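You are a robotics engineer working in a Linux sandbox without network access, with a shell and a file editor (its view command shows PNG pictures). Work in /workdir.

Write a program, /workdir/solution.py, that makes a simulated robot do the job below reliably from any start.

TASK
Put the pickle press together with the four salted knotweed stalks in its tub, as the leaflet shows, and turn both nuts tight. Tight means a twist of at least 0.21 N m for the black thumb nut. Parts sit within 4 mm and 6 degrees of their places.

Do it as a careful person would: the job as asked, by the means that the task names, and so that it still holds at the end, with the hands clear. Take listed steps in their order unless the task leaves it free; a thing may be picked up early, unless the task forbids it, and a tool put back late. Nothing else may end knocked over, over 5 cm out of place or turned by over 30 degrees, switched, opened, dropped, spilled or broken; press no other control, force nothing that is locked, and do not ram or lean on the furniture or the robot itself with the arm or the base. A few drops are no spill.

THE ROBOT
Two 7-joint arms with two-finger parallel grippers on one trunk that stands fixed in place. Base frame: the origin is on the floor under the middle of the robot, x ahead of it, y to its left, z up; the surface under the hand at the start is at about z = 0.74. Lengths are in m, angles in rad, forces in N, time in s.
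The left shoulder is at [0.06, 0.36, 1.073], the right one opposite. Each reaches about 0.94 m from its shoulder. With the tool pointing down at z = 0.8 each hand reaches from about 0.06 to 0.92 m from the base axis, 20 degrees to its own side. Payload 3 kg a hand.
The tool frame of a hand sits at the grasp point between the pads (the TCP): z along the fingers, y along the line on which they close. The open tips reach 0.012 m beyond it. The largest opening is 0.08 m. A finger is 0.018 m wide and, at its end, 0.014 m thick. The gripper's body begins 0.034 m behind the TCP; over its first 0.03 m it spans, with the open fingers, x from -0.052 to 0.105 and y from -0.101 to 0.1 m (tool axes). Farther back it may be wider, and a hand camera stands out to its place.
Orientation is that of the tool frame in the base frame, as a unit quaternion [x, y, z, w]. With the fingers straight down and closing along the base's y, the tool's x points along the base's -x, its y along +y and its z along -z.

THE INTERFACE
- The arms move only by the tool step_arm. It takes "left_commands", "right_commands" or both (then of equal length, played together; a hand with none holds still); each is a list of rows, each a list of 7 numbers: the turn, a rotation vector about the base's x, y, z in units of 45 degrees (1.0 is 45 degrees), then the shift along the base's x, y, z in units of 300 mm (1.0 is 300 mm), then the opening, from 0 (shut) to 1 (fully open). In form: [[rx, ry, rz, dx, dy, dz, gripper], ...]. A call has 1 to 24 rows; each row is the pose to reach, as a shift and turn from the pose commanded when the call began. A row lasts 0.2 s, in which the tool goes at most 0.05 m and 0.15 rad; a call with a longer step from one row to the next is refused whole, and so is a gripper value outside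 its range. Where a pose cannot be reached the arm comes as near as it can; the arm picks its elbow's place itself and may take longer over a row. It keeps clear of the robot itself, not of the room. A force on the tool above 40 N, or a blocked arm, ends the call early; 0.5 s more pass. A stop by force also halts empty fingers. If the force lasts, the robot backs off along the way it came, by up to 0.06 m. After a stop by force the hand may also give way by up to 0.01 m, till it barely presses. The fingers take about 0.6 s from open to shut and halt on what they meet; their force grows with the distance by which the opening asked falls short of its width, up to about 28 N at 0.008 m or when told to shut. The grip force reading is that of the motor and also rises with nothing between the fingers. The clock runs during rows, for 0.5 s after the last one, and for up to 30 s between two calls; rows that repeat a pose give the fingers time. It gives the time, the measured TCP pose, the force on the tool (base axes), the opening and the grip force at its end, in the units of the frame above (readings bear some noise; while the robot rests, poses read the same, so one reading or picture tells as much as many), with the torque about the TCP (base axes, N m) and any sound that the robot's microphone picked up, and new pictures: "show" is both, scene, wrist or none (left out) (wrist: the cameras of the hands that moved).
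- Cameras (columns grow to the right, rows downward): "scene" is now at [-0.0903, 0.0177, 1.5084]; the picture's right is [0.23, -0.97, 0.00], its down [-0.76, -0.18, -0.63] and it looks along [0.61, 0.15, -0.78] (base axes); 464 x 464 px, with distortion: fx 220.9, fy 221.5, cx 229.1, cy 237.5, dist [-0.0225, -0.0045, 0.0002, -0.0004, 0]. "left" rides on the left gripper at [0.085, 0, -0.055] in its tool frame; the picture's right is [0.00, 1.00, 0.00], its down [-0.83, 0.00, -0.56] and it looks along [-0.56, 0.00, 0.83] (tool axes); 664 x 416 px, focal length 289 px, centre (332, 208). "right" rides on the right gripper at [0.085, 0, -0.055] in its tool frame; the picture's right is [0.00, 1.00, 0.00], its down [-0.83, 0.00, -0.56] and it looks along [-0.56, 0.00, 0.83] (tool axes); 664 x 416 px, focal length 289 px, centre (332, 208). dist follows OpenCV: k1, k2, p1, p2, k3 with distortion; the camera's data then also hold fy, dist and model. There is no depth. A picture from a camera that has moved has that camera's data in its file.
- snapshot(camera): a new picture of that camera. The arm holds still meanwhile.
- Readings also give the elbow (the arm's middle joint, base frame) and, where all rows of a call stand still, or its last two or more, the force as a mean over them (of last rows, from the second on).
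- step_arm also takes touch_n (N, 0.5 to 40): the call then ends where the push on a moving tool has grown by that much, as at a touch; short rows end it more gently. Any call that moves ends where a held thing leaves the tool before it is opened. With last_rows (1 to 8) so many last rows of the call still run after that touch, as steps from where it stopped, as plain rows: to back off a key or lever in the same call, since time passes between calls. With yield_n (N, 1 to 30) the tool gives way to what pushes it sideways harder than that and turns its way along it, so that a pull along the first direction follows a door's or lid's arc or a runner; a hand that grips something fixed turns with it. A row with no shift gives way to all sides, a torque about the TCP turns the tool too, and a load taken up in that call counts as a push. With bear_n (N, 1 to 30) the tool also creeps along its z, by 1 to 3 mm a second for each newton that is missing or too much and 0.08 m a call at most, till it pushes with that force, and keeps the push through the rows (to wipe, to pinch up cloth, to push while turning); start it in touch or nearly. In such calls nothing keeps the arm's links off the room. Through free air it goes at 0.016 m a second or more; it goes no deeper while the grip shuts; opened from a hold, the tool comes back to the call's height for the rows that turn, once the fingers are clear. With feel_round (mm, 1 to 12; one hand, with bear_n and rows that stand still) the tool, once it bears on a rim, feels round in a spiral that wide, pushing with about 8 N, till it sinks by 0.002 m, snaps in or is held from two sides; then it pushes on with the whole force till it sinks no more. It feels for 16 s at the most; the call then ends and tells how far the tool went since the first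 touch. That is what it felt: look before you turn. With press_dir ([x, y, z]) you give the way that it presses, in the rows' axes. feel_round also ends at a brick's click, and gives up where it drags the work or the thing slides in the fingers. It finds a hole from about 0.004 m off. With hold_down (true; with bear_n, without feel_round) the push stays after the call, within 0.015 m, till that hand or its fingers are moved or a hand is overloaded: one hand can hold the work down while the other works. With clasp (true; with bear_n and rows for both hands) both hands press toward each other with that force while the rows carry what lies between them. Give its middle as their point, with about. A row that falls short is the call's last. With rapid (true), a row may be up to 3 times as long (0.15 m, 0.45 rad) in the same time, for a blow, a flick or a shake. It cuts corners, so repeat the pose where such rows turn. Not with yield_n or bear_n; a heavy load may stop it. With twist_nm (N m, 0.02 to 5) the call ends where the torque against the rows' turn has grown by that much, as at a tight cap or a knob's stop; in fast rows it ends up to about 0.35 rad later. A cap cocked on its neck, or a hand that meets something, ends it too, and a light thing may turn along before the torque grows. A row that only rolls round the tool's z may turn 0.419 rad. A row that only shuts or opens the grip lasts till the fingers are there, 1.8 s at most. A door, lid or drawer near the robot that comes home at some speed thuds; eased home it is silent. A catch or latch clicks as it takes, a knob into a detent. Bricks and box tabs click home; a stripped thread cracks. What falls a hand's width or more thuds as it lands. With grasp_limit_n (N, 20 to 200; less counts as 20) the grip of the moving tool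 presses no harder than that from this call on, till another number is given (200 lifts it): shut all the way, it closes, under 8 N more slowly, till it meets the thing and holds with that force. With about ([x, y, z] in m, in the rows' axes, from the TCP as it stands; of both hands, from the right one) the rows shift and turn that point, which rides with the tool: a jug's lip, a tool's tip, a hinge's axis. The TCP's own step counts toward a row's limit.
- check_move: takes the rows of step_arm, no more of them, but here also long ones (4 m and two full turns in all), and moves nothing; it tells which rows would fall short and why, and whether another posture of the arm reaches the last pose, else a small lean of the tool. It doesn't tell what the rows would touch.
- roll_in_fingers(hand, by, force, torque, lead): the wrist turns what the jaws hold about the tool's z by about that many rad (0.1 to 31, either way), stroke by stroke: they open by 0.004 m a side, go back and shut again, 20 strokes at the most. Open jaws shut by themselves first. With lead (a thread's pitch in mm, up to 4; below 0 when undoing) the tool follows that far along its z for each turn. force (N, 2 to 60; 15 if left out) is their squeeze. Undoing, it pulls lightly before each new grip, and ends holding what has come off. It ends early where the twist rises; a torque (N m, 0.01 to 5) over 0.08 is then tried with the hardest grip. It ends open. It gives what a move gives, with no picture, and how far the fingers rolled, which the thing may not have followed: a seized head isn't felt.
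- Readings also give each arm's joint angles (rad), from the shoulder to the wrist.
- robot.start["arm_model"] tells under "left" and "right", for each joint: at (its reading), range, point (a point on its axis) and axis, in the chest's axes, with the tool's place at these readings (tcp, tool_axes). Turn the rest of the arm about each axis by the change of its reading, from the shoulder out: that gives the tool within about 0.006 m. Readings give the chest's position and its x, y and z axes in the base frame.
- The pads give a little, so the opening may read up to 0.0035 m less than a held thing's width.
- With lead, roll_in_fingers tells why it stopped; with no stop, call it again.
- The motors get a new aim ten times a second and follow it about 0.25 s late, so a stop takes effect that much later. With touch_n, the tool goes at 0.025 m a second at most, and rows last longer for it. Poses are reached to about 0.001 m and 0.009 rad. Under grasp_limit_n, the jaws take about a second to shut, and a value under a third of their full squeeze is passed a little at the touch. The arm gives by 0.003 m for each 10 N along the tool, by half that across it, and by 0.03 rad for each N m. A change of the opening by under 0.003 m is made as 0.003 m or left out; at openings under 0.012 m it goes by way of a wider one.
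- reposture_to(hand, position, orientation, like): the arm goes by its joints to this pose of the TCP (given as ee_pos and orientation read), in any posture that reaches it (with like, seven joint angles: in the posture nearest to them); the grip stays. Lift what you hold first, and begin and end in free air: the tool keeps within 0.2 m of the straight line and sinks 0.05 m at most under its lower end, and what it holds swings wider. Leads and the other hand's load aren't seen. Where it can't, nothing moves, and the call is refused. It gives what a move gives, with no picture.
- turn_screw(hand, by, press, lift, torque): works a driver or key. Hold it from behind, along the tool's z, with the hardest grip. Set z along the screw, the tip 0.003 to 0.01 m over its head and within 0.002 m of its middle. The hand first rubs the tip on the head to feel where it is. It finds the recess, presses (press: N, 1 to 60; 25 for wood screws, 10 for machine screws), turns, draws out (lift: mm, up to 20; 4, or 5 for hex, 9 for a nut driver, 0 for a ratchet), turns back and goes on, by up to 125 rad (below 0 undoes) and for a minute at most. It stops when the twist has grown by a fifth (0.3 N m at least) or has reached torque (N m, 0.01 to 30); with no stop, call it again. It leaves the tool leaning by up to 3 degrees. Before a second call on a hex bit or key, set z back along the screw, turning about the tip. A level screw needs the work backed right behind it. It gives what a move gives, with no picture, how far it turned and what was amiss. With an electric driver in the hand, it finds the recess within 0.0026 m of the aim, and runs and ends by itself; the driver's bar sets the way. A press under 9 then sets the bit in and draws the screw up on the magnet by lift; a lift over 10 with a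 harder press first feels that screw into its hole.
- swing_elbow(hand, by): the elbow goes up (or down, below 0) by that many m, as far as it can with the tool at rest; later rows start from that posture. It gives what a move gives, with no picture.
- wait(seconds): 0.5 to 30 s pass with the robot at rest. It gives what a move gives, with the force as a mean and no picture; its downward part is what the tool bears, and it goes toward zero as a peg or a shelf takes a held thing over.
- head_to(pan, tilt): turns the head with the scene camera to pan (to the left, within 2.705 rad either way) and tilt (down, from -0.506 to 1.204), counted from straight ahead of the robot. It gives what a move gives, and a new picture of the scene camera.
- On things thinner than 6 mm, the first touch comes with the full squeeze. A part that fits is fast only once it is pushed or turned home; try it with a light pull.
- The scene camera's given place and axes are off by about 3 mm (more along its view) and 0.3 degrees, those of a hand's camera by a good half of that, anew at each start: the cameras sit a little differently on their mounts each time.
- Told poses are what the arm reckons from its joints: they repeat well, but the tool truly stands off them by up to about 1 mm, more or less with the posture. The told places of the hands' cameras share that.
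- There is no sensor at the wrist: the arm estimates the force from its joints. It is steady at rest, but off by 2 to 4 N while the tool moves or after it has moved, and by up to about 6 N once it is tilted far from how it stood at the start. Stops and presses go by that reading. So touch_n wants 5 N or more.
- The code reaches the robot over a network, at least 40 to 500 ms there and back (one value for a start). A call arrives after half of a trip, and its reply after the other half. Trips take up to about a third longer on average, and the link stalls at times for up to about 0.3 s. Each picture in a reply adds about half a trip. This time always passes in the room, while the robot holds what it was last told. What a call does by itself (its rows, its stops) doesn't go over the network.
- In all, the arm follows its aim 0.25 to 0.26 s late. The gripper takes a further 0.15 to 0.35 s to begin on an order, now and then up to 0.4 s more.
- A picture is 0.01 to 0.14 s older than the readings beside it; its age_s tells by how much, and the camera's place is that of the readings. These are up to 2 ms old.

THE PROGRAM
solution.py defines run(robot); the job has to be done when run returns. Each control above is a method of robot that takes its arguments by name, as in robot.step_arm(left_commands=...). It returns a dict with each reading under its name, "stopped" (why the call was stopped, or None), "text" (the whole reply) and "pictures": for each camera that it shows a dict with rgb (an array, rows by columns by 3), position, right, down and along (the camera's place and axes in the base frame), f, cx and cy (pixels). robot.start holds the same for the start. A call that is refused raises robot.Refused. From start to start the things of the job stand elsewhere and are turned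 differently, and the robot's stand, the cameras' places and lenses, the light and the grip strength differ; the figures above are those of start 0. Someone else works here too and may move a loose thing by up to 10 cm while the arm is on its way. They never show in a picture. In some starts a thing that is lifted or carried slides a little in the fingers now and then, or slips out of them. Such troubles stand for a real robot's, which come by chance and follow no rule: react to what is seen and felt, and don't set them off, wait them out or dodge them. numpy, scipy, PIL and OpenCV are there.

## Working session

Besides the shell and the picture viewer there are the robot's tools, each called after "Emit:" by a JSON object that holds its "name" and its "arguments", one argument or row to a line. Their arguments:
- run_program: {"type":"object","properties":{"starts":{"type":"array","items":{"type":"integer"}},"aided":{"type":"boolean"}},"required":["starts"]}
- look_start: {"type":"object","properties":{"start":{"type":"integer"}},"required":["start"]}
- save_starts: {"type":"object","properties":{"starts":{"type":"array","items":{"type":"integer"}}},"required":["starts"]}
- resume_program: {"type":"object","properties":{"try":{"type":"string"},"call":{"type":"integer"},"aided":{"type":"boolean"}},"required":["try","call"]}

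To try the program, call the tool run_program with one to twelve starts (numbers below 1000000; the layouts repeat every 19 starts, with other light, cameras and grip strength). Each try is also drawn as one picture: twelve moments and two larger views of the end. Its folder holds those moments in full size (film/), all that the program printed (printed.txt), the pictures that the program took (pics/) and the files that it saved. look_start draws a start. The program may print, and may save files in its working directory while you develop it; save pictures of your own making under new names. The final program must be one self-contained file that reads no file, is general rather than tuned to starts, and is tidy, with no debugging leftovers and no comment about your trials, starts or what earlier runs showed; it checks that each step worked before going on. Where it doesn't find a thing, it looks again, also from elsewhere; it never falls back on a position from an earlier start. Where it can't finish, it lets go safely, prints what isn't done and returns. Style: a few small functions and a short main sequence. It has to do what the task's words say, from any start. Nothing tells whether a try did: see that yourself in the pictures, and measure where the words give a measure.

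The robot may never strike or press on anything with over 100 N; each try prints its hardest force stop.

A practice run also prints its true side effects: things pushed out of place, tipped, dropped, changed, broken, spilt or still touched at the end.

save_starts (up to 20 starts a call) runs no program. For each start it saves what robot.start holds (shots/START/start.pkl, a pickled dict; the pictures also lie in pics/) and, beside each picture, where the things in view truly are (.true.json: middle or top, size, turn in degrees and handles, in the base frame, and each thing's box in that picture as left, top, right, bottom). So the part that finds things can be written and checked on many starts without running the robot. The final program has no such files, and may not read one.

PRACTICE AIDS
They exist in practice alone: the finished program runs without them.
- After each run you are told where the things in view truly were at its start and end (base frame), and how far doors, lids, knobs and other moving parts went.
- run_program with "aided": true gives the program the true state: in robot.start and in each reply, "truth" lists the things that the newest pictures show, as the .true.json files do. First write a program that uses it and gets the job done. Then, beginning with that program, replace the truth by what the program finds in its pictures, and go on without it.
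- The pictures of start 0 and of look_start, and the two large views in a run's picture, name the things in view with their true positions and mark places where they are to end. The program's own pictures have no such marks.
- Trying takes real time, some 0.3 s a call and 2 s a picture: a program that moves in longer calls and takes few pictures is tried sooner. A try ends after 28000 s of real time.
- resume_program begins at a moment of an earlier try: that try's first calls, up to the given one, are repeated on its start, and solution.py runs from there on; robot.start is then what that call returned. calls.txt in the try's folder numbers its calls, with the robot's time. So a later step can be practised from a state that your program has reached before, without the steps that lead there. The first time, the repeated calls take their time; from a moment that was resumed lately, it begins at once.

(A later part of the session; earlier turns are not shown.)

View /workdir/v/a.png

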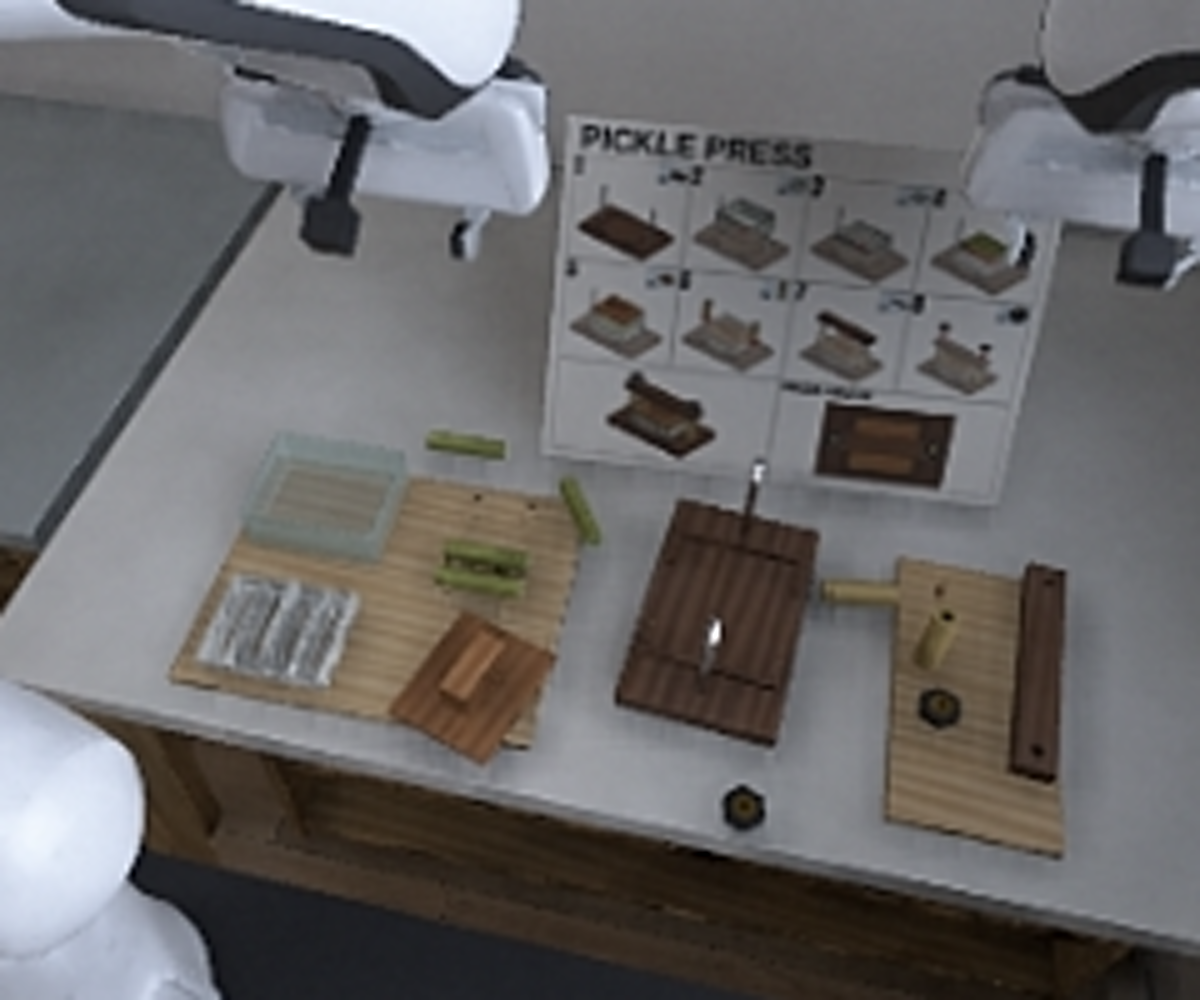

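View /workdir/v/b.png

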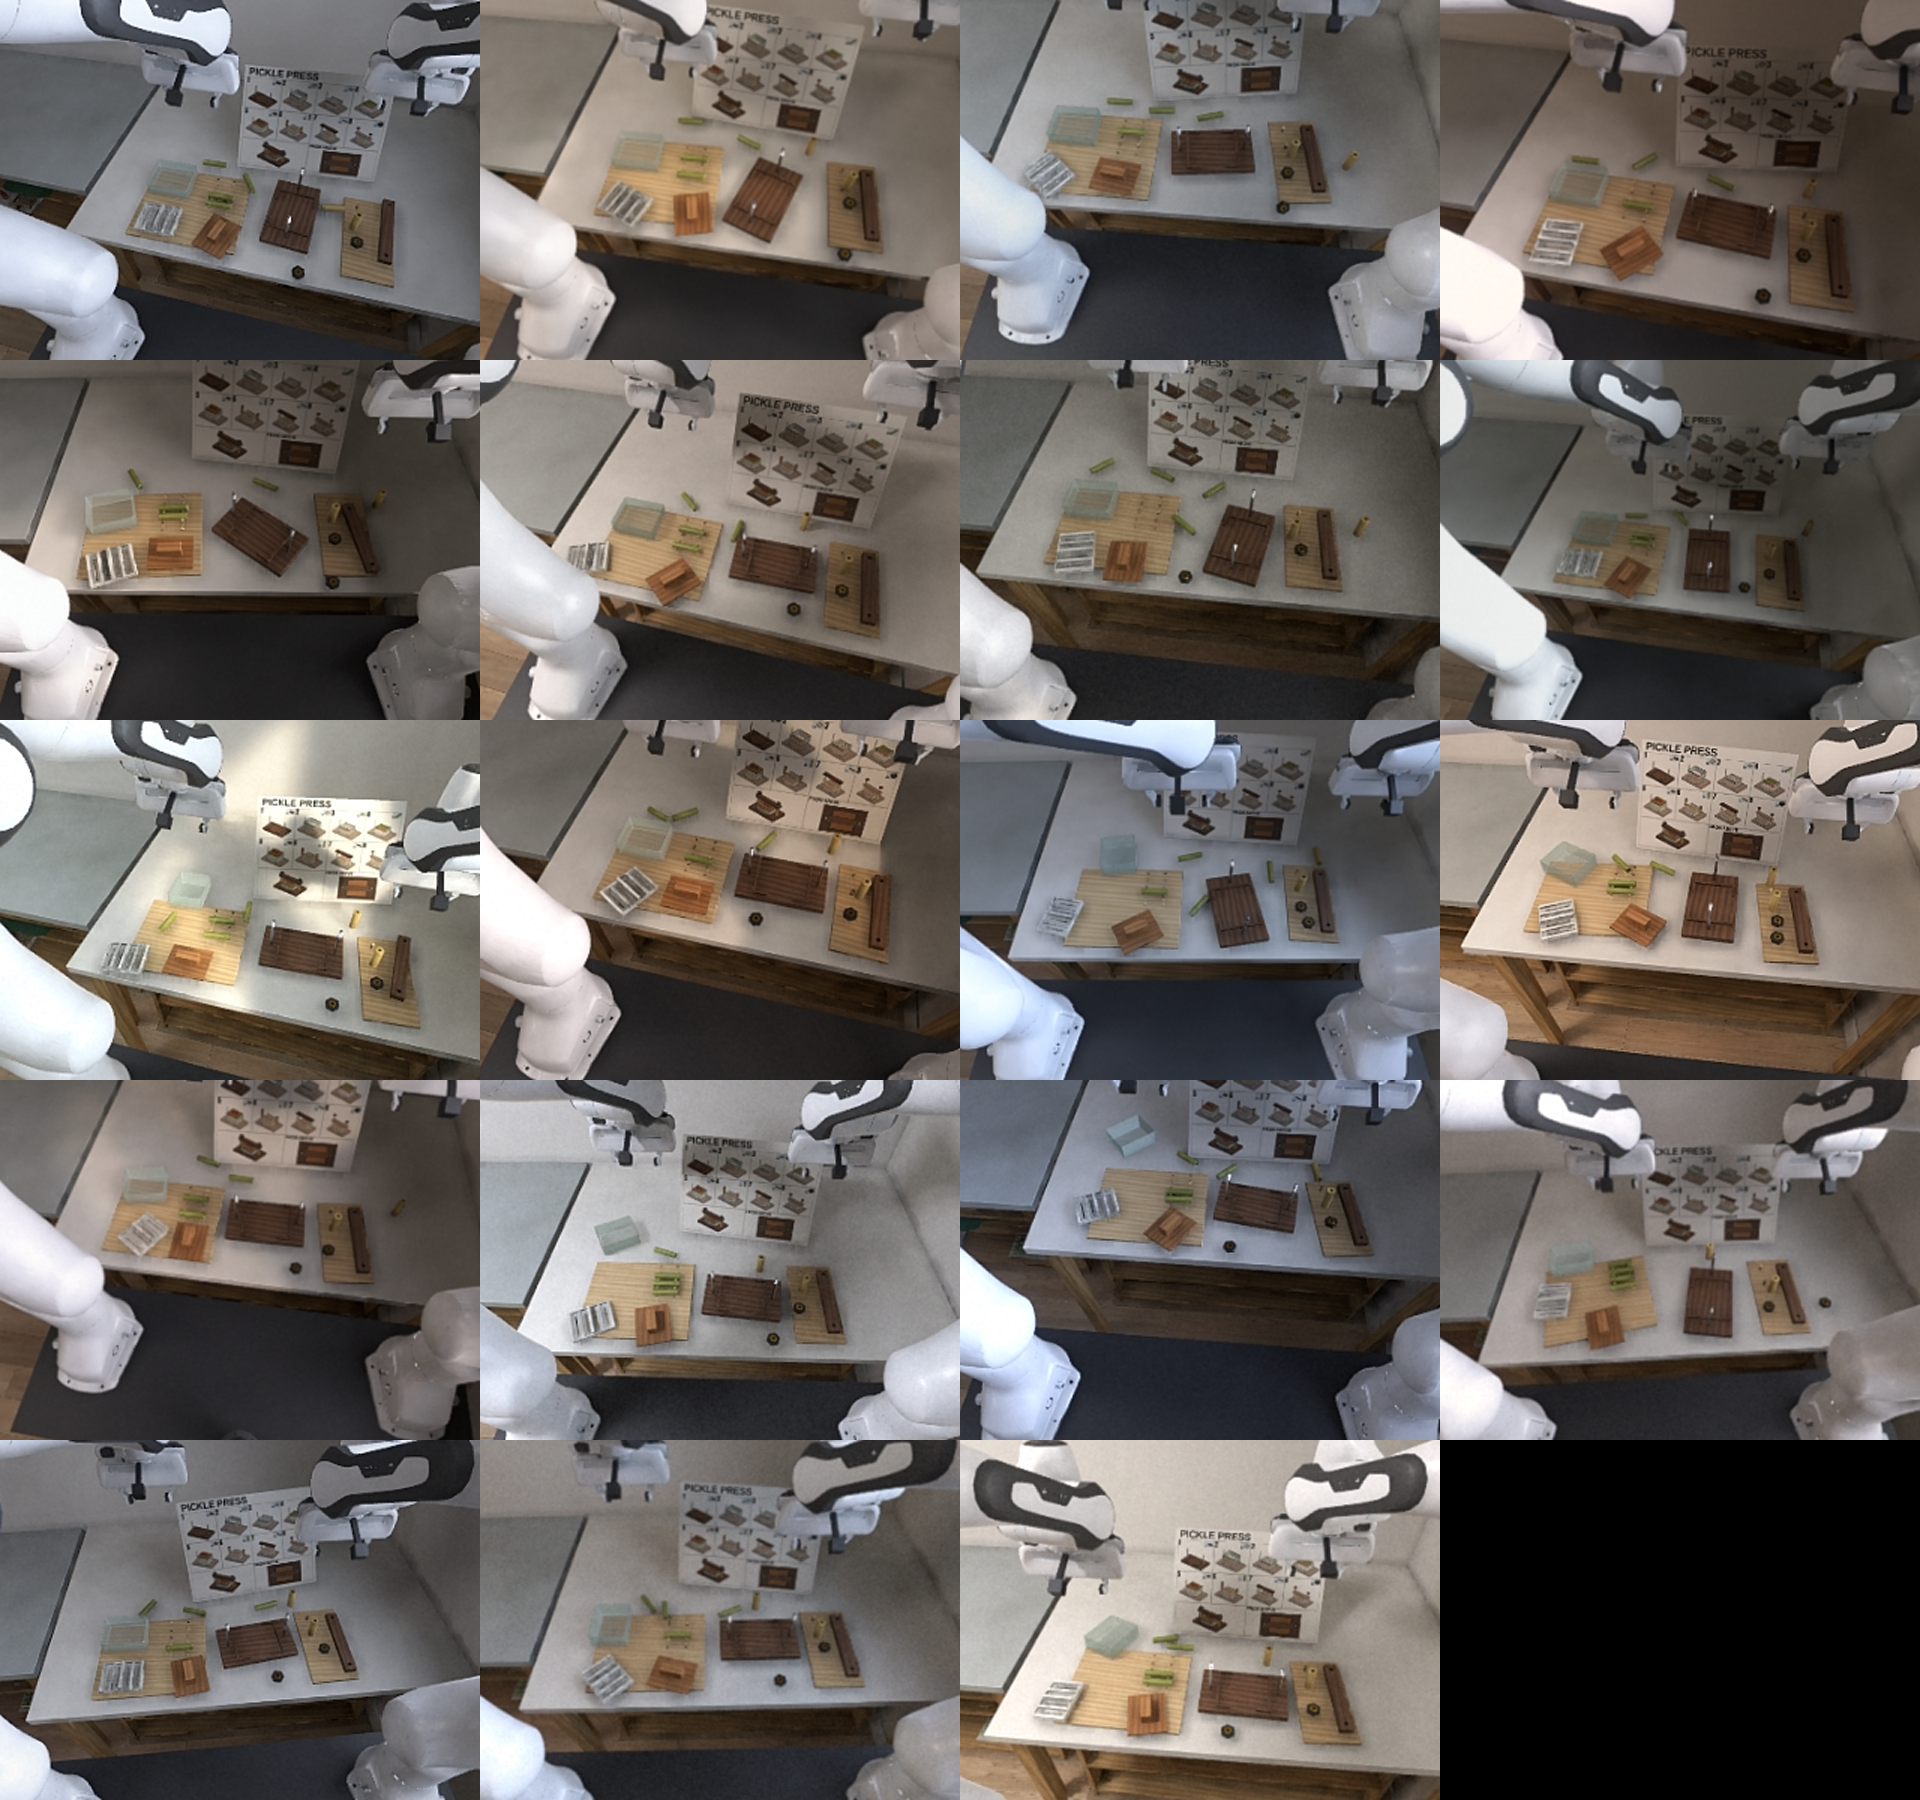

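```bash
cd /workdir; cat > tab.py <<'E'
import json,sys
T={}
for i in range(19):
    th=json.load(open(f'shots/{i}/pics/000_scene.true.json'))['things']
    for t in th: T.setdefault(t['name'],[]).append((i,t))
for n,l in T.items():
    print(n)
    for i,t in l: print('  ',i,t['centre'],t['size'] if n in('pickle tub','press base') else '',t['yaw'],t['tilt'],t['foot_top_z'],{k:v for k,v in t.items() if k not in('name','centre','size','yaw','tilt','foot_top_z','box')} or '')
E
python3 tab.py | tr -d '[],'
```

```text
press base
   0 0.461 -0.004 0.798 0.215 0.13 0.116 -5.0 0 0.74 0.856 
   1 0.366 -0.033 0.798 0.215 0.13 0.116 160.0 0 0.74 0.856 
   2 0.401 0.011 0.798 0.215 0.13 0.116 -84.0 0 0.74 0.856 
   3 0.416 -0.007 0.798 0.215 0.13 0.116 -94.0 0 0.74 0.856 
   4 0.371 -0.043 0.798 0.215 0.13 0.116 53.0 0 0.74 0.856 
   5 0.4 -0.006 0.798 0.215 0.13 0.116 -89.0 0 0.74 0.856 
   6 0.467 -0.035 0.798 0.215 0.13 0.116 -12.0 0 0.74 0.856 
   7 0.439 -0.002 0.798 0.215 0.13 0.116 -177.0 0 0.74 0.856 
   8 0.512 -0.003 0.798 0.215 0.13 0.116 -88.0 0 0.74 0.856 
   9 0.46 -0.005 0.798 0.215 0.13 0.116 -90.0 0 0.74 0.856 
   10 0.363 -0.098 0.798 0.215 0.13 0.116 -170.0 0 0.74 0.856 
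   11 0.557 -0.01 0.798 0.215 0.13 0.116 177.0 0 0.74 0.856 
   12 0.404 0.002 0.798 0.215 0.13 0.116 -89.0 0 0.74 0.856 
   13 0.391 -0.057 0.798 0.215 0.13 0.116 -95.0 0 0.74 0.856 
   14 0.546 -0.102 0.798 0.215 0.13 0.116 -98.0 0 0.74 0.856 
   15 0.372 -0.114 0.798 0.215 0.13 0.116 171.0 0 0.74 0.856 
   16 0.45 -0.11 0.798 0.215 0.13 0.116 -83.0 0 0.74 0.856 
   17 0.462 -0.116 0.798 0.215 0.13 0.116 -90.0 0 0.74 0.856 
   18 0.535 -0.055 0.798 0.215 0.13 0.116 -92.0 0 0.74 0.856 
pickle tub
   0 0.489 0.353 0.771 0.12 0.1 0.045 -88.0 0 0.749 0.794 
   1 0.445 0.315 0.771 0.12 0.1 0.045 -88.0 0 0.749 0.794 
   2 0.441 0.382 0.771 0.12 0.1 0.045 -91.0 0 0.749 0.794 
   3 0.449 0.36 0.771 0.12 0.1 0.045 -90.0 0 0.749 0.794 
   4 0.425 0.341 0.771 0.12 0.1 0.045 105.0 0 0.749 0.794 
   5 0.441 0.379 0.771 0.12 0.1 0.045 -90.0 0 0.749 0.794 
   6 0.549 0.36 0.771 0.12 0.1 0.045 -90.0 0 0.749 0.794 
   7 0.49 0.356 0.771 0.12 0.1 0.045 -90.0 0 0.749 0.794 
   8 0.646 0.358 0.768 0.12 0.1 0.045 -178.0 5 0.74 0.796 
   9 0.499 0.36 0.771 0.12 0.1 0.045 -90.0 0 0.749 0.794 
   10 0.537 0.242 0.768 0.12 0.1 0.045 -172.0 5 0.74 0.797 
   11 0.649 0.393 0.771 0.12 0.1 0.045 -114.0 0 0.749 0.794 
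   12 0.471 0.36 0.771 0.12 0.1 0.045 99.0 0 0.749 0.794 
   13 0.607 0.34 0.762 0.12 0.1 0.045 118.0 0 0.74 0.785 
   14 0.783 0.281 0.762 0.12 0.1 0.045 132.0 0 0.74 0.785 
   15 0.53 0.292 0.77 0.12 0.1 0.045 -82.0 8 0.74 0.799 
   16 0.499 0.26 0.771 0.12 0.1 0.045 -90.0 0 0.749 0.794 
   17 0.505 0.296 0.771 0.12 0.1 0.045 180.0 0 0.749 0.794 
   18 0.691 0.316 0.769 0.12 0.1 0.045 155.0 5 0.74 0.798 
drain grid
   0 0.359 0.35 0.758  -88.0 0 0.749 0.768 
   1 0.292 0.309 0.758  -111.0 0 0.749 0.768 
   2 0.298 0.423 0.758  51.0 0 0.749 0.768 
   3 0.295 0.364 0.758  -177.0 0 0.749 0.768 
   4 0.279 0.318 0.758  110.0 0 0.749 0.768 
   5 0.296 0.473 0.757  109.0 6 0.74 0.773 
   6 0.394 0.362 0.758  -168.0 0 0.749 0.768 
   7 0.37 0.371 0.758  92.0 0 0.749 0.768 
   8 0.375 0.445 0.758  99.0 0 0.749 0.768 
   9 0.347 0.352 0.758  -31.0 0 0.749 0.768 
   10 0.336 0.379 0.756  165.0 6 0.74 0.772 
   11 0.466 0.373 0.758  22.0 0 0.749 0.768 
   12 0.319 0.33 0.758  -33.0 0 0.749 0.768 
   13 0.303 0.345 0.758  -66.0 0 0.749 0.768 
   14 0.51 0.328 0.758  113.0 0 0.749 0.768 
   15 0.391 0.33 0.758  -179.0 0 0.749 0.768 
   16 0.369 0.26 0.758  -90.0 0 0.749 0.768 
   17 0.344 0.284 0.758  -138.0 0 0.749 0.768 
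   18 0.475 0.398 0.757  172.0 9 0.74 0.775 
pressing plate
   0 0.346 0.179 0.767  163.0 0 0.749 0.785 
   1 0.292 0.138 0.767  15.0 0 0.749 0.785 
   2 0.306 0.251 0.767  83.0 0 0.749 0.785 
   3 0.301 0.193 0.767  -44.0 0 0.749 0.785 
   4 0.315 0.178 0.767  -87.0 0 0.749 0.785 
   5 0.285 0.231 0.767  139.0 0 0.749 0.785 
   6 0.383 0.236 0.767  3.0 0 0.749 0.785 
   7 0.343 0.218 0.767  159.0 0 0.749 0.785 
   8 0.404 0.279 0.767  -90.0 0 0.749 0.785 
   9 0.369 0.21 0.767  -90.0 0 0.749 0.785 
   10 0.29 0.164 0.767  119.0 0 0.749 0.785 
   11 0.474 0.168 0.767  -115.0 0 0.749 0.785 
   12 0.313 0.201 0.767  0.0 0 0.749 0.785 
   13 0.298 0.181 0.767  -167.0 0 0.749 0.785 
   14 0.452 0.12 0.767  -33.0 0 0.749 0.785 
   15 0.303 0.176 0.767  14.0 0 0.749 0.785 
   16 0.356 0.08 0.767  9.0 0 0.749 0.785 
   17 0.353 0.116 0.767  75.0 0 0.749 0.785 
   18 0.454 0.175 0.767  12.0 0 0.749 0.785 
salted knotweed stalk
   0 0.442 0.202 0.757  -88.0 5 0.748 0.767 
   0 0.47 0.203 0.757  -88.0 5 0.748 0.767 
   0 0.537 0.135 0.757  -147.0 8 0.748 0.767 
   0 0.6 0.258 0.748  93.0 0 0.74 0.757 
   1 0.4 0.163 0.757  -88.0 5 0.748 0.767 
   1 0.542 0.024 0.748  64.0 0 0.74 0.757 
   1 0.456 0.165 0.757  -88.0 5 0.748 0.767 
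   1 0.596 0.204 0.749  94.0 155 0.737 0.76 
   2 0.52 0.023 0.748  108.0 0 0.74 0.757 
   2 0.53 0.161 0.748  93.0 0 0.74 0.757 
   2 0.444 0.232 0.757  -91.0 5 0.748 0.767 
   2 0.555 0.287 0.748  -89.0 0 0.74 0.757 
   3 0.548 0.385 0.748  -88.0 0 0.74 0.757 
   3 0.426 0.21 0.757  -90.0 5 0.748 0.767 
   3 0.537 0.022 0.748  70.0 0 0.74 0.757 
   3 0.574 0.229 0.748  140.0 0 0.74 0.757 
   4 0.556 0.306 0.748  -148.0 0 0.74 0.757 
   4 0.422 0.184 0.757  -87.0 5 0.748 0.767 
   4 0.45 0.185 0.757  -87.0 5 0.748 0.767 
   4 0.538 -0.062 0.748  -117.0 0 0.74 0.757 
   5 0.39 0.229 0.757  -90.0 5 0.748 0.767 
   5 0.482 0.109 0.748  174.0 53 0.737 0.76 
   5 0.446 0.229 0.757  -90.0 5 0.748 0.767 
   5 0.555 0.27 0.748  -133.0 0 0.74 0.757 
   6 0.64 0.046 0.748  -46.0 0 0.74 0.757 
   6 0.703 0.379 0.748  135.0 0 0.74 0.757 
   6 0.507 0.112 0.754  -124.0 8 0.74 0.767 
   6 0.683 0.198 0.749  64.0 103 0.738 0.759 
   7 0.582 0.249 0.748  96.0 0 0.74 0.757 
   7 0.466 0.206 0.757  -90.0 5 0.748 0.767 
   7 0.494 0.206 0.757  -90.0 5 0.748 0.767 
   7 0.594 0.102 0.748  -137.0 62 0.737 0.76 
   8 0.504 0.23 0.757  -87.0 5 0.748 0.767 
   8 0.611 0.17 0.757  0.0 8 0.748 0.767 
   8 0.56 0.234 0.757  -87.0 5 0.748 0.767 
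   8 0.518 0.381 0.757  166.0 8 0.748 0.767 
   9 0.612 0.365 0.748  66.0 0 0.74 0.757 
   9 0.476 0.21 0.757  -90.0 5 0.748 0.767 
   9 0.63 0.293 0.749  -50.0 133 0.737 0.761 
   9 0.584 0.055 0.748  -29.0 0 0.74 0.757 
   10 0.491 -0.208 0.748  -1.0 0 0.74 0.757 
   10 0.414 0.128 0.757  -91.0 5 0.748 0.767 
   10 0.548 0.031 0.748  -75.0 0 0.74 0.757 
   10 0.373 0.003 0.748  144.0 8 0.739 0.758 
   11 0.576 0.234 0.757  -87.0 5 0.748 0.767 
   11 0.604 0.235 0.757  -87.0 5 0.748 0.767 
   11 0.681 0.254 0.757  -134.0 8 0.748 0.767 
   11 0.677 0.136 0.753  71.0 13 0.739 0.768 
   12 0.398 0.21 0.757  -90.0 5 0.748 0.767 
   12 0.553 0.092 0.748  -92.0 0 0.74 0.757 
   12 0.454 0.21 0.757  -90.0 5 0.748 0.767 
   12 0.608 0.203 0.749  72.0 38 0.737 0.76 
   13 0.398 0.16 0.757  -90.0 5 0.748 0.767 
   13 0.426 0.16 0.757  -90.0 5 0.748 0.767 
   13 0.454 0.16 0.757  -90.0 5 0.748 0.767 
   13 0.552 0.182 0.748  -109.0 0 0.74 0.757 
   14 0.548 0.11 0.757  -90.0 5 0.748 0.767 
   14 0.576 0.11 0.757  -90.0 5 0.748 0.767 
   14 0.717 0.102 0.749  -125.0 68 0.737 0.76 
   14 0.673 -0.018 0.748  -46.0 0 0.74 0.757 
   15 0.43 0.131 0.757  -80.0 5 0.748 0.767 
   15 0.458 0.136 0.757  -80.0 5 0.748 0.767 
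   15 0.486 0.141 0.757  -80.0 5 0.748 0.767 
   15 0.513 0.146 0.757  -80.0 5 0.748 0.767 
   16 0.448 0.11 0.757  -90.0 5 0.748 0.767 
   16 0.587 0.065 0.748  -110.0 0 0.74 0.757 
   16 0.613 0.214 0.748  146.0 0 0.74 0.757 
   16 0.592 -0.16 0.748  -76.0 0 0.74 0.757 
   17 0.567 -0.039 0.748  -65.0 0 0.74 0.757 
   17 0.476 0.11 0.757  -90.0 5 0.748 0.767 
   17 0.57 0.152 0.756  -172.0 11 0.74 0.771 
   17 0.604 0.206 0.748  34.0 0 0.74 0.757 
   18 0.549 0.164 0.757  -91.0 6 0.748 0.767 
   18 0.577 0.164 0.757  -91.0 6 0.748 0.767 
   18 0.717 0.169 0.749  -75.0 100 0.739 0.758 
   18 0.688 0.122 0.749  -91.0 129 0.737 0.761 
press bar
   0 0.465 -0.259 0.757  -5.0 0 0.749 0.765 
   1 0.385 -0.295 0.757  0.0 0 0.749 0.765 
   2 0.399 -0.251 0.757  6.0 0 0.749 0.765 
   3 0.379 -0.25 0.757  2.0 0 0.749 0.765 
   4 0.365 -0.294 0.757  -169.0 0 0.749 0.765 
   5 0.385 -0.245 0.757  0.0 0 0.749 0.765 
   6 0.485 -0.245 0.757  0.0 0 0.749 0.765 
   7 0.435 -0.245 0.757  0.0 0 0.749 0.765 
   8 0.522 -0.257 0.757  172.0 0 0.749 0.765 
   9 0.427 -0.237 0.757  -2.0 0 0.749 0.765 
   10 0.389 -0.341 0.757  -4.0 0 0.749 0.765 
   11 0.533 -0.235 0.757  3.0 0 0.749 0.765 
   12 0.381 -0.251 0.757  6.0 0 0.749 0.765 
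   13 0.385 -0.295 0.757  0.0 0 0.749 0.765 
   14 0.539 -0.357 0.757  7.0 0 0.749 0.765 
   15 0.385 -0.345 0.757  0.0 0 0.749 0.765 
   16 0.429 -0.352 0.757  -179.0 0 0.749 0.765 
   17 0.435 -0.345 0.757  0.0 0 0.749 0.765 
   18 0.541 -0.286 0.757  3.0 0 0.749 0.765 
bamboo sleeve
   0 0.511 -0.113 0.75  10.0 90 0.736 0.763 
   0 0.456 -0.171 0.78  -70.0 0 0.749 0.81 
   1 0.536 -0.146 0.771  -143.0 0 0.74 0.801 
   1 0.43 -0.242 0.78  -118.0 0 0.749 0.81 
   2 0.386 -0.342 0.771  -164.0 0 0.74 0.801 
   2 0.405 -0.196 0.78  -141.0 0 0.749 0.81 
   3 0.541 -0.193 0.771  -130.0 0 0.74 0.801 
   3 0.412 -0.184 0.78  -88.0 0 0.749 0.81 
   4 0.473 -0.36 0.771  -104.0 0 0.74 0.801 
   4 0.42 -0.23 0.78  -90.0 0 0.749 0.81 
   5 0.542 -0.069 0.771  26.0 0 0.74 0.801 
   5 0.42 -0.18 0.78  -90.0 0 0.749 0.81 
   6 0.536 -0.33 0.771  -9.0 0 0.74 0.801 
   6 0.501 -0.162 0.78  -95.0 0 0.749 0.81 
   7 0.587 -0.303 0.771  41.0 0 0.74 0.801 
   7 0.47 -0.18 0.78  -90.0 0 0.749 0.81 
   8 0.644 -0.134 0.771  -85.0 0 0.74 0.801 
   8 0.516 -0.19 0.78  -86.0 0 0.749 0.81 
   9 0.595 -0.117 0.771  98.0 0 0.74 0.801 
   9 0.462 -0.191 0.78  -54.0 0 0.749 0.81 
   10 0.553 -0.359 0.75  -92.0 90 0.736 0.763 
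   10 0.428 -0.278 0.78  -94.0 0 0.749 0.81 
   11 0.646 -0.165 0.78  170.0 0 0.749 0.81 
   11 0.565 -0.168 0.78  -87.0 0 0.749 0.81 
   12 0.491 -0.362 0.771  128.0 0 0.74 0.801 
   12 0.409 -0.182 0.78  -84.0 0 0.749 0.81 
   13 0.497 -0.112 0.771  -61.0 0 0.74 0.801 
   13 0.42 -0.23 0.78  -90.0 0 0.749 0.81 
   14 0.693 -0.278 0.75  -83.0 90 0.736 0.763 
   14 0.566 -0.288 0.78  -83.0 0 0.749 0.81 
   15 0.535 -0.129 0.771  -153.0 0 0.74 0.801 
   15 0.396 -0.295 0.78  -40.0 0 0.749 0.81 
   16 0.594 -0.24 0.771  151.0 0 0.74 0.801 
   16 0.468 -0.277 0.78  -89.0 0 0.749 0.81 
   17 0.585 -0.118 0.771  29.0 0 0.74 0.801 
   17 0.47 -0.28 0.78  -90.0 0 0.749 0.81 
   18 0.651 -0.118 0.771  -68.0 0 0.74 0.801 
   18 0.573 -0.219 0.78  -87.0 0 0.749 0.81 
black thumb nut
   0 0.405 -0.18 0.757  90.0 0 0.749 0.766 
   0 0.291 -0.043 0.748  -18.0 0 0.74 0.757 
   1 0.376 -0.245 0.757  107.0 0 0.749 0.766 
   1 0.241 -0.231 0.748  -179.0 0 0.74 0.757 
   2 0.344 -0.183 0.757  -61.0 0 0.749 0.766 
   2 0.253 -0.169 0.752  155.0 51 0.73 0.774 
   3 0.358 -0.179 0.757  176.0 0 0.749 0.766 
   3 0.253 -0.099 0.748  78.0 0 0.74 0.757 
   4 0.355 -0.23 0.757  90.0 0 0.749 0.766 
   4 0.24 -0.213 0.748  13.0 0 0.74 0.757 
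   5 0.355 -0.18 0.757  90.0 0 0.749 0.766 
   5 0.282 -0.072 0.748  100.0 0 0.74 0.757 
   6 0.455 -0.18 0.757  90.0 0 0.749 0.766 
   6 0.355 0.089 0.748  -2.0 0 0.74 0.757 
   7 0.405 -0.18 0.757  90.0 0 0.749 0.766 
   7 0.356 -0.112 0.748  64.0 0 0.74 0.757 
   8 0.451 -0.195 0.757  94.0 0 0.749 0.766 
   8 0.372 -0.093 0.748  160.0 0 0.74 0.757 
   9 0.399 -0.171 0.757  88.0 0 0.749 0.766 
   9 0.341 0.039 0.748  -166.0 0 0.74 0.757 
   10 0.363 -0.274 0.757  86.0 0 0.749 0.766 
   10 0.314 -0.286 0.757  106.0 0 0.749 0.766 
   11 0.515 -0.176 0.757  -91.0 0 0.749 0.766 
   11 0.464 -0.172 0.757  40.0 0 0.749 0.766 
   12 0.333 -0.171 0.757  -40.0 0 0.749 0.766 
   12 0.273 -0.089 0.748  -102.0 0 0.74 0.757 
   13 0.354 -0.211 0.757  135.0 0 0.749 0.766 
   13 0.265 -0.135 0.748  -173.0 0 0.74 0.757 
   14 0.502 -0.296 0.757  97.0 0 0.749 0.766 
   14 0.409 -0.035 0.748  10.0 0 0.74 0.757 
   15 0.336 -0.273 0.757  0.0 0 0.749 0.766 
   15 0.345 -0.437 0.748  -50.0 0 0.74 0.757 
   16 0.405 -0.299 0.757  63.0 0 0.749 0.766 
   16 0.333 -0.154 0.748  48.0 0 0.74 0.757 
   17 0.423 -0.289 0.757  -85.0 0 0.749 0.766 
   17 0.33 -0.158 0.748  -85.0 0 0.74 0.757 
   18 0.494 -0.22 0.757  78.0 0 0.749 0.766 
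   18 0.422 -0.019 0.748  155.0 0 0.74 0.757 
pickle press leaflet
   0 0.721 -0.014 0.873  -86.0 0 0.74 1.005 
   1 0.702 -0.01 0.873  -94.0 0 0.74 1.005 
   2 0.693 -0.003 0.873  -81.0 0 0.74 1.005 
   3 0.698 -0.049 0.873  -82.0 0 0.74 1.005 
   4 0.707 -0.07 0.873  -98.0 0 0.74 1.005 
   5 0.677 -0.042 0.873  -90.0 0 0.74 1.005 
   6 0.808 0.035 0.873  -92.0 0 0.74 1.005 
   7 0.734 -0.002 0.873  -85.0 0 0.74 1.005 
   8 0.817 -0.022 0.873  -79.0 0 0.74 1.005 
   9 0.742 -0.029 0.873  -89.0 0 0.74 1.005 
   10 0.713 -0.101 0.873  -94.0 0 0.74 1.005 
   11 0.842 0.01 0.873  -95.0 0 0.74 1.005 
   12 0.715 -0.021 0.873  -88.0 0 0.74 1.005 
   13 0.718 -0.074 0.873  -97.0 0 0.74 1.005 
   14 0.826 -0.108 0.873  -89.0 0 0.74 1.005 
   15 0.685 -0.143 0.873  -91.0 0 0.74 1.005 
   16 0.754 -0.124 0.873  -82.0 0 0.74 1.005 
   17 0.757 -0.102 0.873  -98.0 0 0.74 1.005 
   18 0.839 -0.057 0.873  -91.0 0 0.74 1.005 
pickling board
   0 0.427 0.277 0.749  -88.0 0 0.74 0.757 
   1 0.384 0.237 0.749  -88.0 0 0.74 0.757 
   2 0.376 0.308 0.749  -91.0 0 0.74 0.757 
   3 0.385 0.285 0.749  -90.0 0 0.74 0.757 
   4 0.377 0.256 0.749  -87.0 0 0.74 0.757 
   5 0.377 0.304 0.749  -90.0 0 0.74 0.757 
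   6 0.485 0.285 0.749  -90.0 0 0.74 0.757 
   7 0.425 0.281 0.749  -90.0 0 0.74 0.757 
   8 0.486 0.304 0.749  -87.0 0 0.74 0.757 
   9 0.435 0.285 0.749  -90.0 0 0.74 0.757 
   10 0.373 0.203 0.749  -91.0 0 0.74 0.757 
   11 0.56 0.308 0.749  -87.0 0 0.74 0.757 
   12 0.385 0.285 0.749  -90.0 0 0.74 0.757 
   13 0.385 0.235 0.749  -90.0 0 0.74 0.757 
   14 0.535 0.185 0.749  -90.0 0 0.74 0.757 
   15 0.404 0.203 0.749  -80.0 0 0.74 0.757 
   16 0.435 0.185 0.749  -90.0 0 0.74 0.757 
   17 0.435 0.185 0.749  -90.0 0 0.74 0.757 
   18 0.537 0.239 0.749  -91.0 0 0.74 0.757 
fittings board
   0 0.435 -0.21 0.753  -90.0 0 0.74 0.766 
   1 0.385 -0.26 0.753  -90.0 0 0.74 0.766 
   2 0.396 -0.216 0.753  -84.0 0 0.74 0.766 
   3 0.378 -0.215 0.753  -88.0 0 0.74 0.766 
   4 0.385 -0.26 0.753  -90.0 0 0.74 0.766 
   5 0.385 -0.21 0.753  -90.0 0 0.74 0.766 
   6 0.485 -0.21 0.753  -90.0 0 0.74 0.766 
   7 0.435 -0.21 0.753  -90.0 0 0.74 0.766 
   8 0.483 -0.222 0.753  -86.0 0 0.74 0.766 
   9 0.428 -0.202 0.753  -92.0 0 0.74 0.766 
   10 0.391 -0.306 0.753  -94.0 0 0.74 0.766 
   11 0.531 -0.2 0.753  -87.0 0 0.74 0.766 
   12 0.377 -0.216 0.753  -84.0 0 0.74 0.766 
   13 0.385 -0.26 0.753  -90.0 0 0.74 0.766 
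   14 0.535 -0.322 0.753  -83.0 0 0.74 0.766 
   15 0.385 -0.31 0.753  -90.0 0 0.74 0.766 
   16 0.433 -0.308 0.753  -89.0 0 0.74 0.766 
   17 0.435 -0.31 0.753  -90.0 0 0.74 0.766 
   18 0.539 -0.251 0.753  -87.0 0 0.74 0.766 
```

```bash
cd /workdir; cat > lib0.py <<'E'
import numpy as np, cv2, pickle
from scipy.spatial.transform import Rotation as Rot
CAM_P=np.array([0.085,0,-0.055])
_a=np.array([-0.5619,0,0.8271]); _a/=np.linalg.norm(_a)
CAM_R=np.array([[0,1,0],np.cross(_a,[0,1,0]),_a]).T
def Rz(a): return Rot.from_rotvec([0,0,a]).as_matrix()
def Ry(a): return Rot.from_rotvec([0,a,0]).as_matrix()
def Rx(a): return Rot.from_rotvec([a,0,0]).as_matrix()
DOWN=np.diag([-1.,1,-1])
def down(yaw,pitch=0): return Rz(yaw)@Ry(-pitch)@DOWN
class Rob:
    def __init__(s,robot):
        s.r=robot; s.last=robot.start; s.g={h:min(1,robot.start[h+'_gripper_width']/0.08) for h in('left','right')}; s.n=0
    def pose(s,h): return np.array(s.last[h+'_ee_pos']),Rot.from_quat(s.last[h+'_orientation']).as_matrix()
    def move(s,h,p=None,R=None,g=None,v=0.045,w=0.14,hold=0,**k):
        p0,R0=s.pose(h)
        p=p0 if p is None else np.array(p,float); R=R0 if R is None else R
        if g is not None: s.g[h]=g
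        d=p-p0; rv=Rot.from_matrix(R@R0.T).as_rotvec()
        n=max(1,int(np.ceil(max(np.linalg.norm(d)/v,np.linalg.norm(rv)/w))))
        i=0
        while i<n:
            m=min(24-hold,n-i)
            rows=[list(rv*(j+1)/n/(np.pi/4))+list(d*(j+1)/n/0.3)+[s.g[h]] for j in range(m)]
            i+=m
            if i>=n: rows+=[rows[-1]]*hold
            s.last=s.r.step_arm(**{h+'_commands':[[float(x) for x in r] for r in rows]},**k)
            if s.last['stopped']: print('STOP',s.last['stopped']); break
        p1,R1=s.pose(h); e=np.linalg.norm(p1-p)
        if e>0.003: print('short',h,p.round(3),p1.round(3),s.last['text'][-300:])
        return s.last
    def cam_to(s,h,c,yaw,tilt):
        R=down(yaw,tilt-np.radians(34.2)); s.move(h,np.array(c)-R@CAM_P,R)
    def snap(s,h,name=None):
        r=s.r.snapshot(camera=h); p=r['pictures'][h]
        s.n+=1
        pickle.dump({'pic':p,'truth':r.get('truth'),'rd':{k:v for k,v in r.items() if k!='pictures'}},open(f'snap_{s.n:03d}_{name or h}.pkl','wb'))
        return r
E
cat > solution.py <<'E'
exec(open('/workdir/lib0.py').read()) if False else None
E
cat lib0.py > solution.py; cat >> solution.py <<'E'
def run(robot):
    b=Rob(robot); rad=np.radians
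    print(robot.start.get('truth'))
    b.move('left',[0.4,0.42,1.07])
    for y,z,x in[(0.09,1.03,0.56),(-0.03,1.03,0.56),(-0.13,1.03,0.56),(-0.13,0.96,0.52),(-0.02,0.96,0.52),(0.09,0.96,0.52)]:
        b.cam_to('right',[x+0.02,y,z+0.01],0,rad(60)); r=b.snap('right')
    print(r['text']); print(r.keys())
    b.move('right',[0.5,0,1.0],down(0))
    b.cam_to('right',[0.46,0,1.03],0,rad(5)); b.snap('right')
    b.cam_to('right',[0.45,-0.19,1.0],0,rad(5)); b.snap('right')
    b.cam_to('right',[0.36,-0.19,0.92],0,rad(35)); b.snap('right')
    b.move('right',[0.45,-0.3,1.05],down(0))
    b.cam_to('left',[0.42,0.28,1.05],0,rad(5)); b.snap('left')
    b.cam_to('left',[0.36,0.35,0.92],0,rad(10)); b.snap('left')
    b.cam_to('left',[0.42,0.35,0.92],0,rad(30)); b.snap('left')
    b.cam_to('left',[0.28,0.18,0.92],0,rad(30)); b.snap('left')
    b.cam_to('left',[0.42,0.2,0.92],0,rad(20)); b.snap('left')
E
```

```text
(no output)
```

Emit:
{"name": "run_program", "arguments": {
  "starts": [0],
  "aided": true
}}

```text
start 0: the program ran to its end; ended at 36 s after 31 calls; force stops 0; side effects: none; picture: runs/002_start0/film.png
truly, at the start (base frame, m): press base middle [0.461, -0.004, 0.798], turned -5.0 degrees; pickle tub middle [0.489, 0.353, 0.771], turned -88.0 degrees; drain grid middle [0.359, 0.35, 0.758], turned -88.0 degrees; pressing plate middle [0.346, 0.179, 0.767], turned 163.0 degrees; salted knotweed stalk middle [0.442, 0.202, 0.757], turned -88.0 degrees; salted knotweed stalk middle [0.47, 0.203, 0.757], turned -88.0 degrees; salted knotweed stalk middle [0.537, 0.135, 0.757], turned -147.0 degrees; salted knotweed stalk middle [0.6, 0.258, 0.748], turned 93.0 degrees; press bar middle [0.465, -0.259, 0.757], turned -5.0 degrees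; bamboo sleeve middle [0.511, -0.113, 0.75], turned 10.0 degrees; bamboo sleeve middle [0.456, -0.171, 0.78], turned -70.0 degrees; black thumb nut middle [0.405, -0.18, 0.757], turned 90.0 degrees; black thumb nut middle [0.291, -0.043, 0.748], turned -18.0 degrees; pickle press leaflet middle [0.721, -0.014, 0.873], turned -86.0 degrees; pickling board middle [0.427, 0.277, 0.749], turned -88.0 degrees; fittings board middle [0.435, -0.21, 0.753], turned -90.0 degrees
truly, at the end (base frame, m): press base middle [0.461, -0.004, 0.798], turned -5.0 degrees; pickle tub middle [0.489, 0.353, 0.771], turned -88.0 degrees; drain grid middle [0.359, 0.35, 0.758], turned -88.0 degrees; pressing plate middle [0.346, 0.179, 0.767], turned 163.0 degrees; salted knotweed stalk middle [0.442, 0.202, 0.757], turned -88.0 degrees; salted knotweed stalk middle [0.47, 0.203, 0.757], turned -88.0 degrees; salted knotweed stalk middle [0.537, 0.135, 0.757], turned -147.0 degrees; salted knotweed stalk middle [0.6, 0.258, 0.748], turned 93.0 degrees; press bar middle [0.465, -0.259, 0.757], turned -5.0 degrees; bamboo sleeve middle [0.511, -0.113, 0.75], turned 10.0 degrees; bamboo sleeve middle [0.456, -0.171, 0.78], turned -70.0 degrees; black thumb nut middle [0.405, -0.18, 0.757], turned 90.0 degrees; black thumb nut middle [0.291, -0.043, 0.748], turned -18.0 degrees; pickling board middle [0.427, 0.277, 0.749], turned -88.0 degrees; pickle press leaflet middle [0.721, -0.014, 0.873], turned -86.0 degrees; fittings board middle [0.435, -0.21, 0.753], turned -90.0 degrees
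[{'name': 'press base', 'centre': [0.461, -0.004, 0.798], 'size': [0.215, 0.13, 0.116], 'yaw': -5.0, 'tilt': 0, 'foot_top_z': [0.74, 0.856]}, {'name': 'pickle tub', 'centre': [0.489, 0.353, 0.771], 'size': [0.12, 0.1, 0.045], 'yaw': -88.0, 'tilt': 0, 'foot_top_z': [0.749, 0.794]}, {'name': 'drain grid', 'centre': [0.359, 0.35, 0.758], 'size': [0.111, 0.089, 0.019], 'yaw': -88.0, 'tilt': 0, 'foot_top_z': [0.749, 0.768]}, {'name': 'pressing plate', 'centre': [0.346, 0.179, 0.767], 'size': [0.111, 0.09, 0.036], 'yaw': 163.0, 'tilt': 0, 'foot_top_z': [0.749, 0.785]}, {'name': 'salted knotweed stalk', 'centre': [0.442, 0.202, 0.757], 'size': [0.074, 0.017, 0.017], 'yaw': -88.0, 'tilt': 5, 'foot_top_z': [0.748, 0.767]}, {'name': 'salted knotweed stalk', 'centre': [0.47, 0.203, 0.757], 'size': [0.074, 0.017, 0.017], 'yaw': -88.0, 'tilt': 5, 'foot_top_z': [0.748, 0.767]}, {'name': 'salted knotweed stalk', 'centre': [0.537, 0.135, 0.757], 'size': [0.074, 0.017, 0.017], 'yaw': -147.0, 'tilt': 8, 'foot_top_z': [0.748, 0.767]}, {'name': 'salted knotweed stalk', 'centre': [0.6, 0.258, 0.748], 'size': [0.074, 0.017, 0.017], 'yaw': 93.0, 'tilt': 0, 'foot_top_z': [0.74, 0.757]}, {'name': 'press bar', 'centre': [0.465, -0.259, 0.757], 'size': [0.2, 0.032, 0.016], 'yaw': -5.0, 'tilt': 0, 'foot_top_z': [0.749, 0.765]}, {'name': 'bamboo sleeve', 'centre': [0.511, -0.113, 0.75], 'size': [0.021, 0.021, 0.062], 'yaw': 10.0, 'tilt': 90, 'foot_top_z': [0.736, 0.763]}, {'name': 'bamboo sleeve', 'centre': [0.456, -0.171, 0.78], 'size': [0.021, 0.021, 0.062], 'yaw': -70.0, 'tilt': 0, 'foot_top_z': [0.749, 0.81]}, {'name': 'black thumb nut', 'centre': [0.405, -0.18, 0.757], 'size': [0.033, 0.029, 0.017], 'yaw': 90.0, 'tilt': 0, 'foot_top_z': [0.749, 0.766]}, {'name': 'black thumb nut', 'centre': [0.291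, -0.043, 0.748], 'size': [0.033, 0.029, 0.017], 'yaw': -18.0, 'tilt': 0, 'foot_top_z': [0.74, 0.757]}, {'name': 'pickle press leaflet', 'centre': [0.721, -0.014, 0.873], 'size': [0.42, 0.193, 0.265], 'yaw': -86.0, 'tilt': 0, 'foot_top_z': [0.74, 1.005]}, {'name': 'pickling board', 'centre': [0.427, 0.277, 0.749], 'size': [0.3, 0.25, 0.018], 'yaw': -88.0, 'tilt': 0, 'foot_top_z': [0.74, 0.757]}, {'name': 'fittings board', 'centre': [0.435, -0.21, 0.753], 'size': [0.13, 0.25, 0.026], 'yaw': -90.0, 'tilt': 0, 'foot_top_z': [0.74, 0.766]}]
taken
dict_keys(['stopped', 'text', 'taken', 'truth', 'pictures'])
```

```bash
cd /workdir; ls -R runs/002_start0 | head -80; cat runs/002_start0/calls.txt | head -20; ls runs
```

```text
runs/002_start0:
calls.txt
film
film.png
pics
printed.txt
snap_001_right.pkl
snap_002_right.pkl
snap_003_right.pkl
snap_004_right.pkl
snap_005_right.pkl
snap_006_right.pkl
snap_007_right.pkl
snap_008_right.pkl
snap_009_right.pkl
snap_010_left.pkl
snap_011_left.pkl
snap_012_left.pkl
snap_013_left.pkl
snap_014_left.pkl
solution.py

runs/002_start0/film:
00_0s.png
01_5s.png
02_5s.png
03_12s.png
04_17s.png
05_17s.png
06_23s.png
07_23s.png
08_29s.png
09_35s.png
10_35s.png
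11_36s.png

runs/002_start0/pics:
000_left.json
000_left.png
000_right.json
000_right.png
000_scene.json
000_scene.png
003_right.json
003_right.png
006_right.json
006_right.png
008_right.json
008_right.png
011_right.json
011_right.png
013_right.json
013_right.png
015_right.json
015_right.png
019_right.json
019_right.png
021_right.json
021_right.png
024_right.json
024_right.png
027_left.json
027_left.png
030_left.json
030_left.png
032_left.json
032_left.png
034_left.json
034_left.png
037_left.json
037_left.png
1 1.7 s step_arm
2 4.7 s step_arm
3 5.0 s snapshot
4 7.3 s step_arm
5 7.6 s snapshot
6 9.1 s step_arm
7 9.4 s snapshot
8 11.6 s step_arm
9 11.8 s snapshot
10 13.3 s step_arm
11 13.7 s snapshot
12 15.2 s step_arm
13 15.5 s snapshot
14 17.2 s step_arm
15 19.0 s step_arm
16 19.3 s snapshot
17 21.2 s step_arm
18 21.5 s snapshot
19 23.3 s step_arm
20 23.6 s snapshot
002_start0
```

```bash
cd /workdir; cat > mont.py <<'E'
import sys,cv2,numpy as np
# mont.py out scale cols flip files...
out,sc,cols,flip=sys.argv[1],float(sys.argv[2]),int(sys.argv[3]),int(sys.argv[4])
ims=[]
for f in sys.argv[5:]:
    im=cv2.imread(f)
    if flip: im=im[::-1,::-1]
    im=cv2.resize(im,None,fx=sc,fy=sc,interpolation=cv2.INTER_CUBIC if sc>1 else cv2.INTER_AREA)
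    cv2.putText(im,f.split('/')[-1][:-4],(3,14),0,0.5,(0,255,255),1); ims.append(im)
H=max(i.shape[0] for i in ims); W=max(i.shape[1] for i in ims)
ims=[cv2.copyMakeBorder(i,0,H-i.shape[0],0,W-i.shape[1],0) for i in ims]
while len(ims)%cols: ims.append(np.zeros_like(ims[0]))
cv2.imwrite(out,np.vstack([np.hstack(ims[r:r+cols]) for r in range(0,len(ims),cols)]))
E
P=runs/002_start0/pics; python3 mont.py v/a.png 1.45 2 1 $P/003_right.png $P/006_right.png $P/008_right.png $P/011_right.png $P/013_right.png $P/015_right.png
```

```text
(no output)
```

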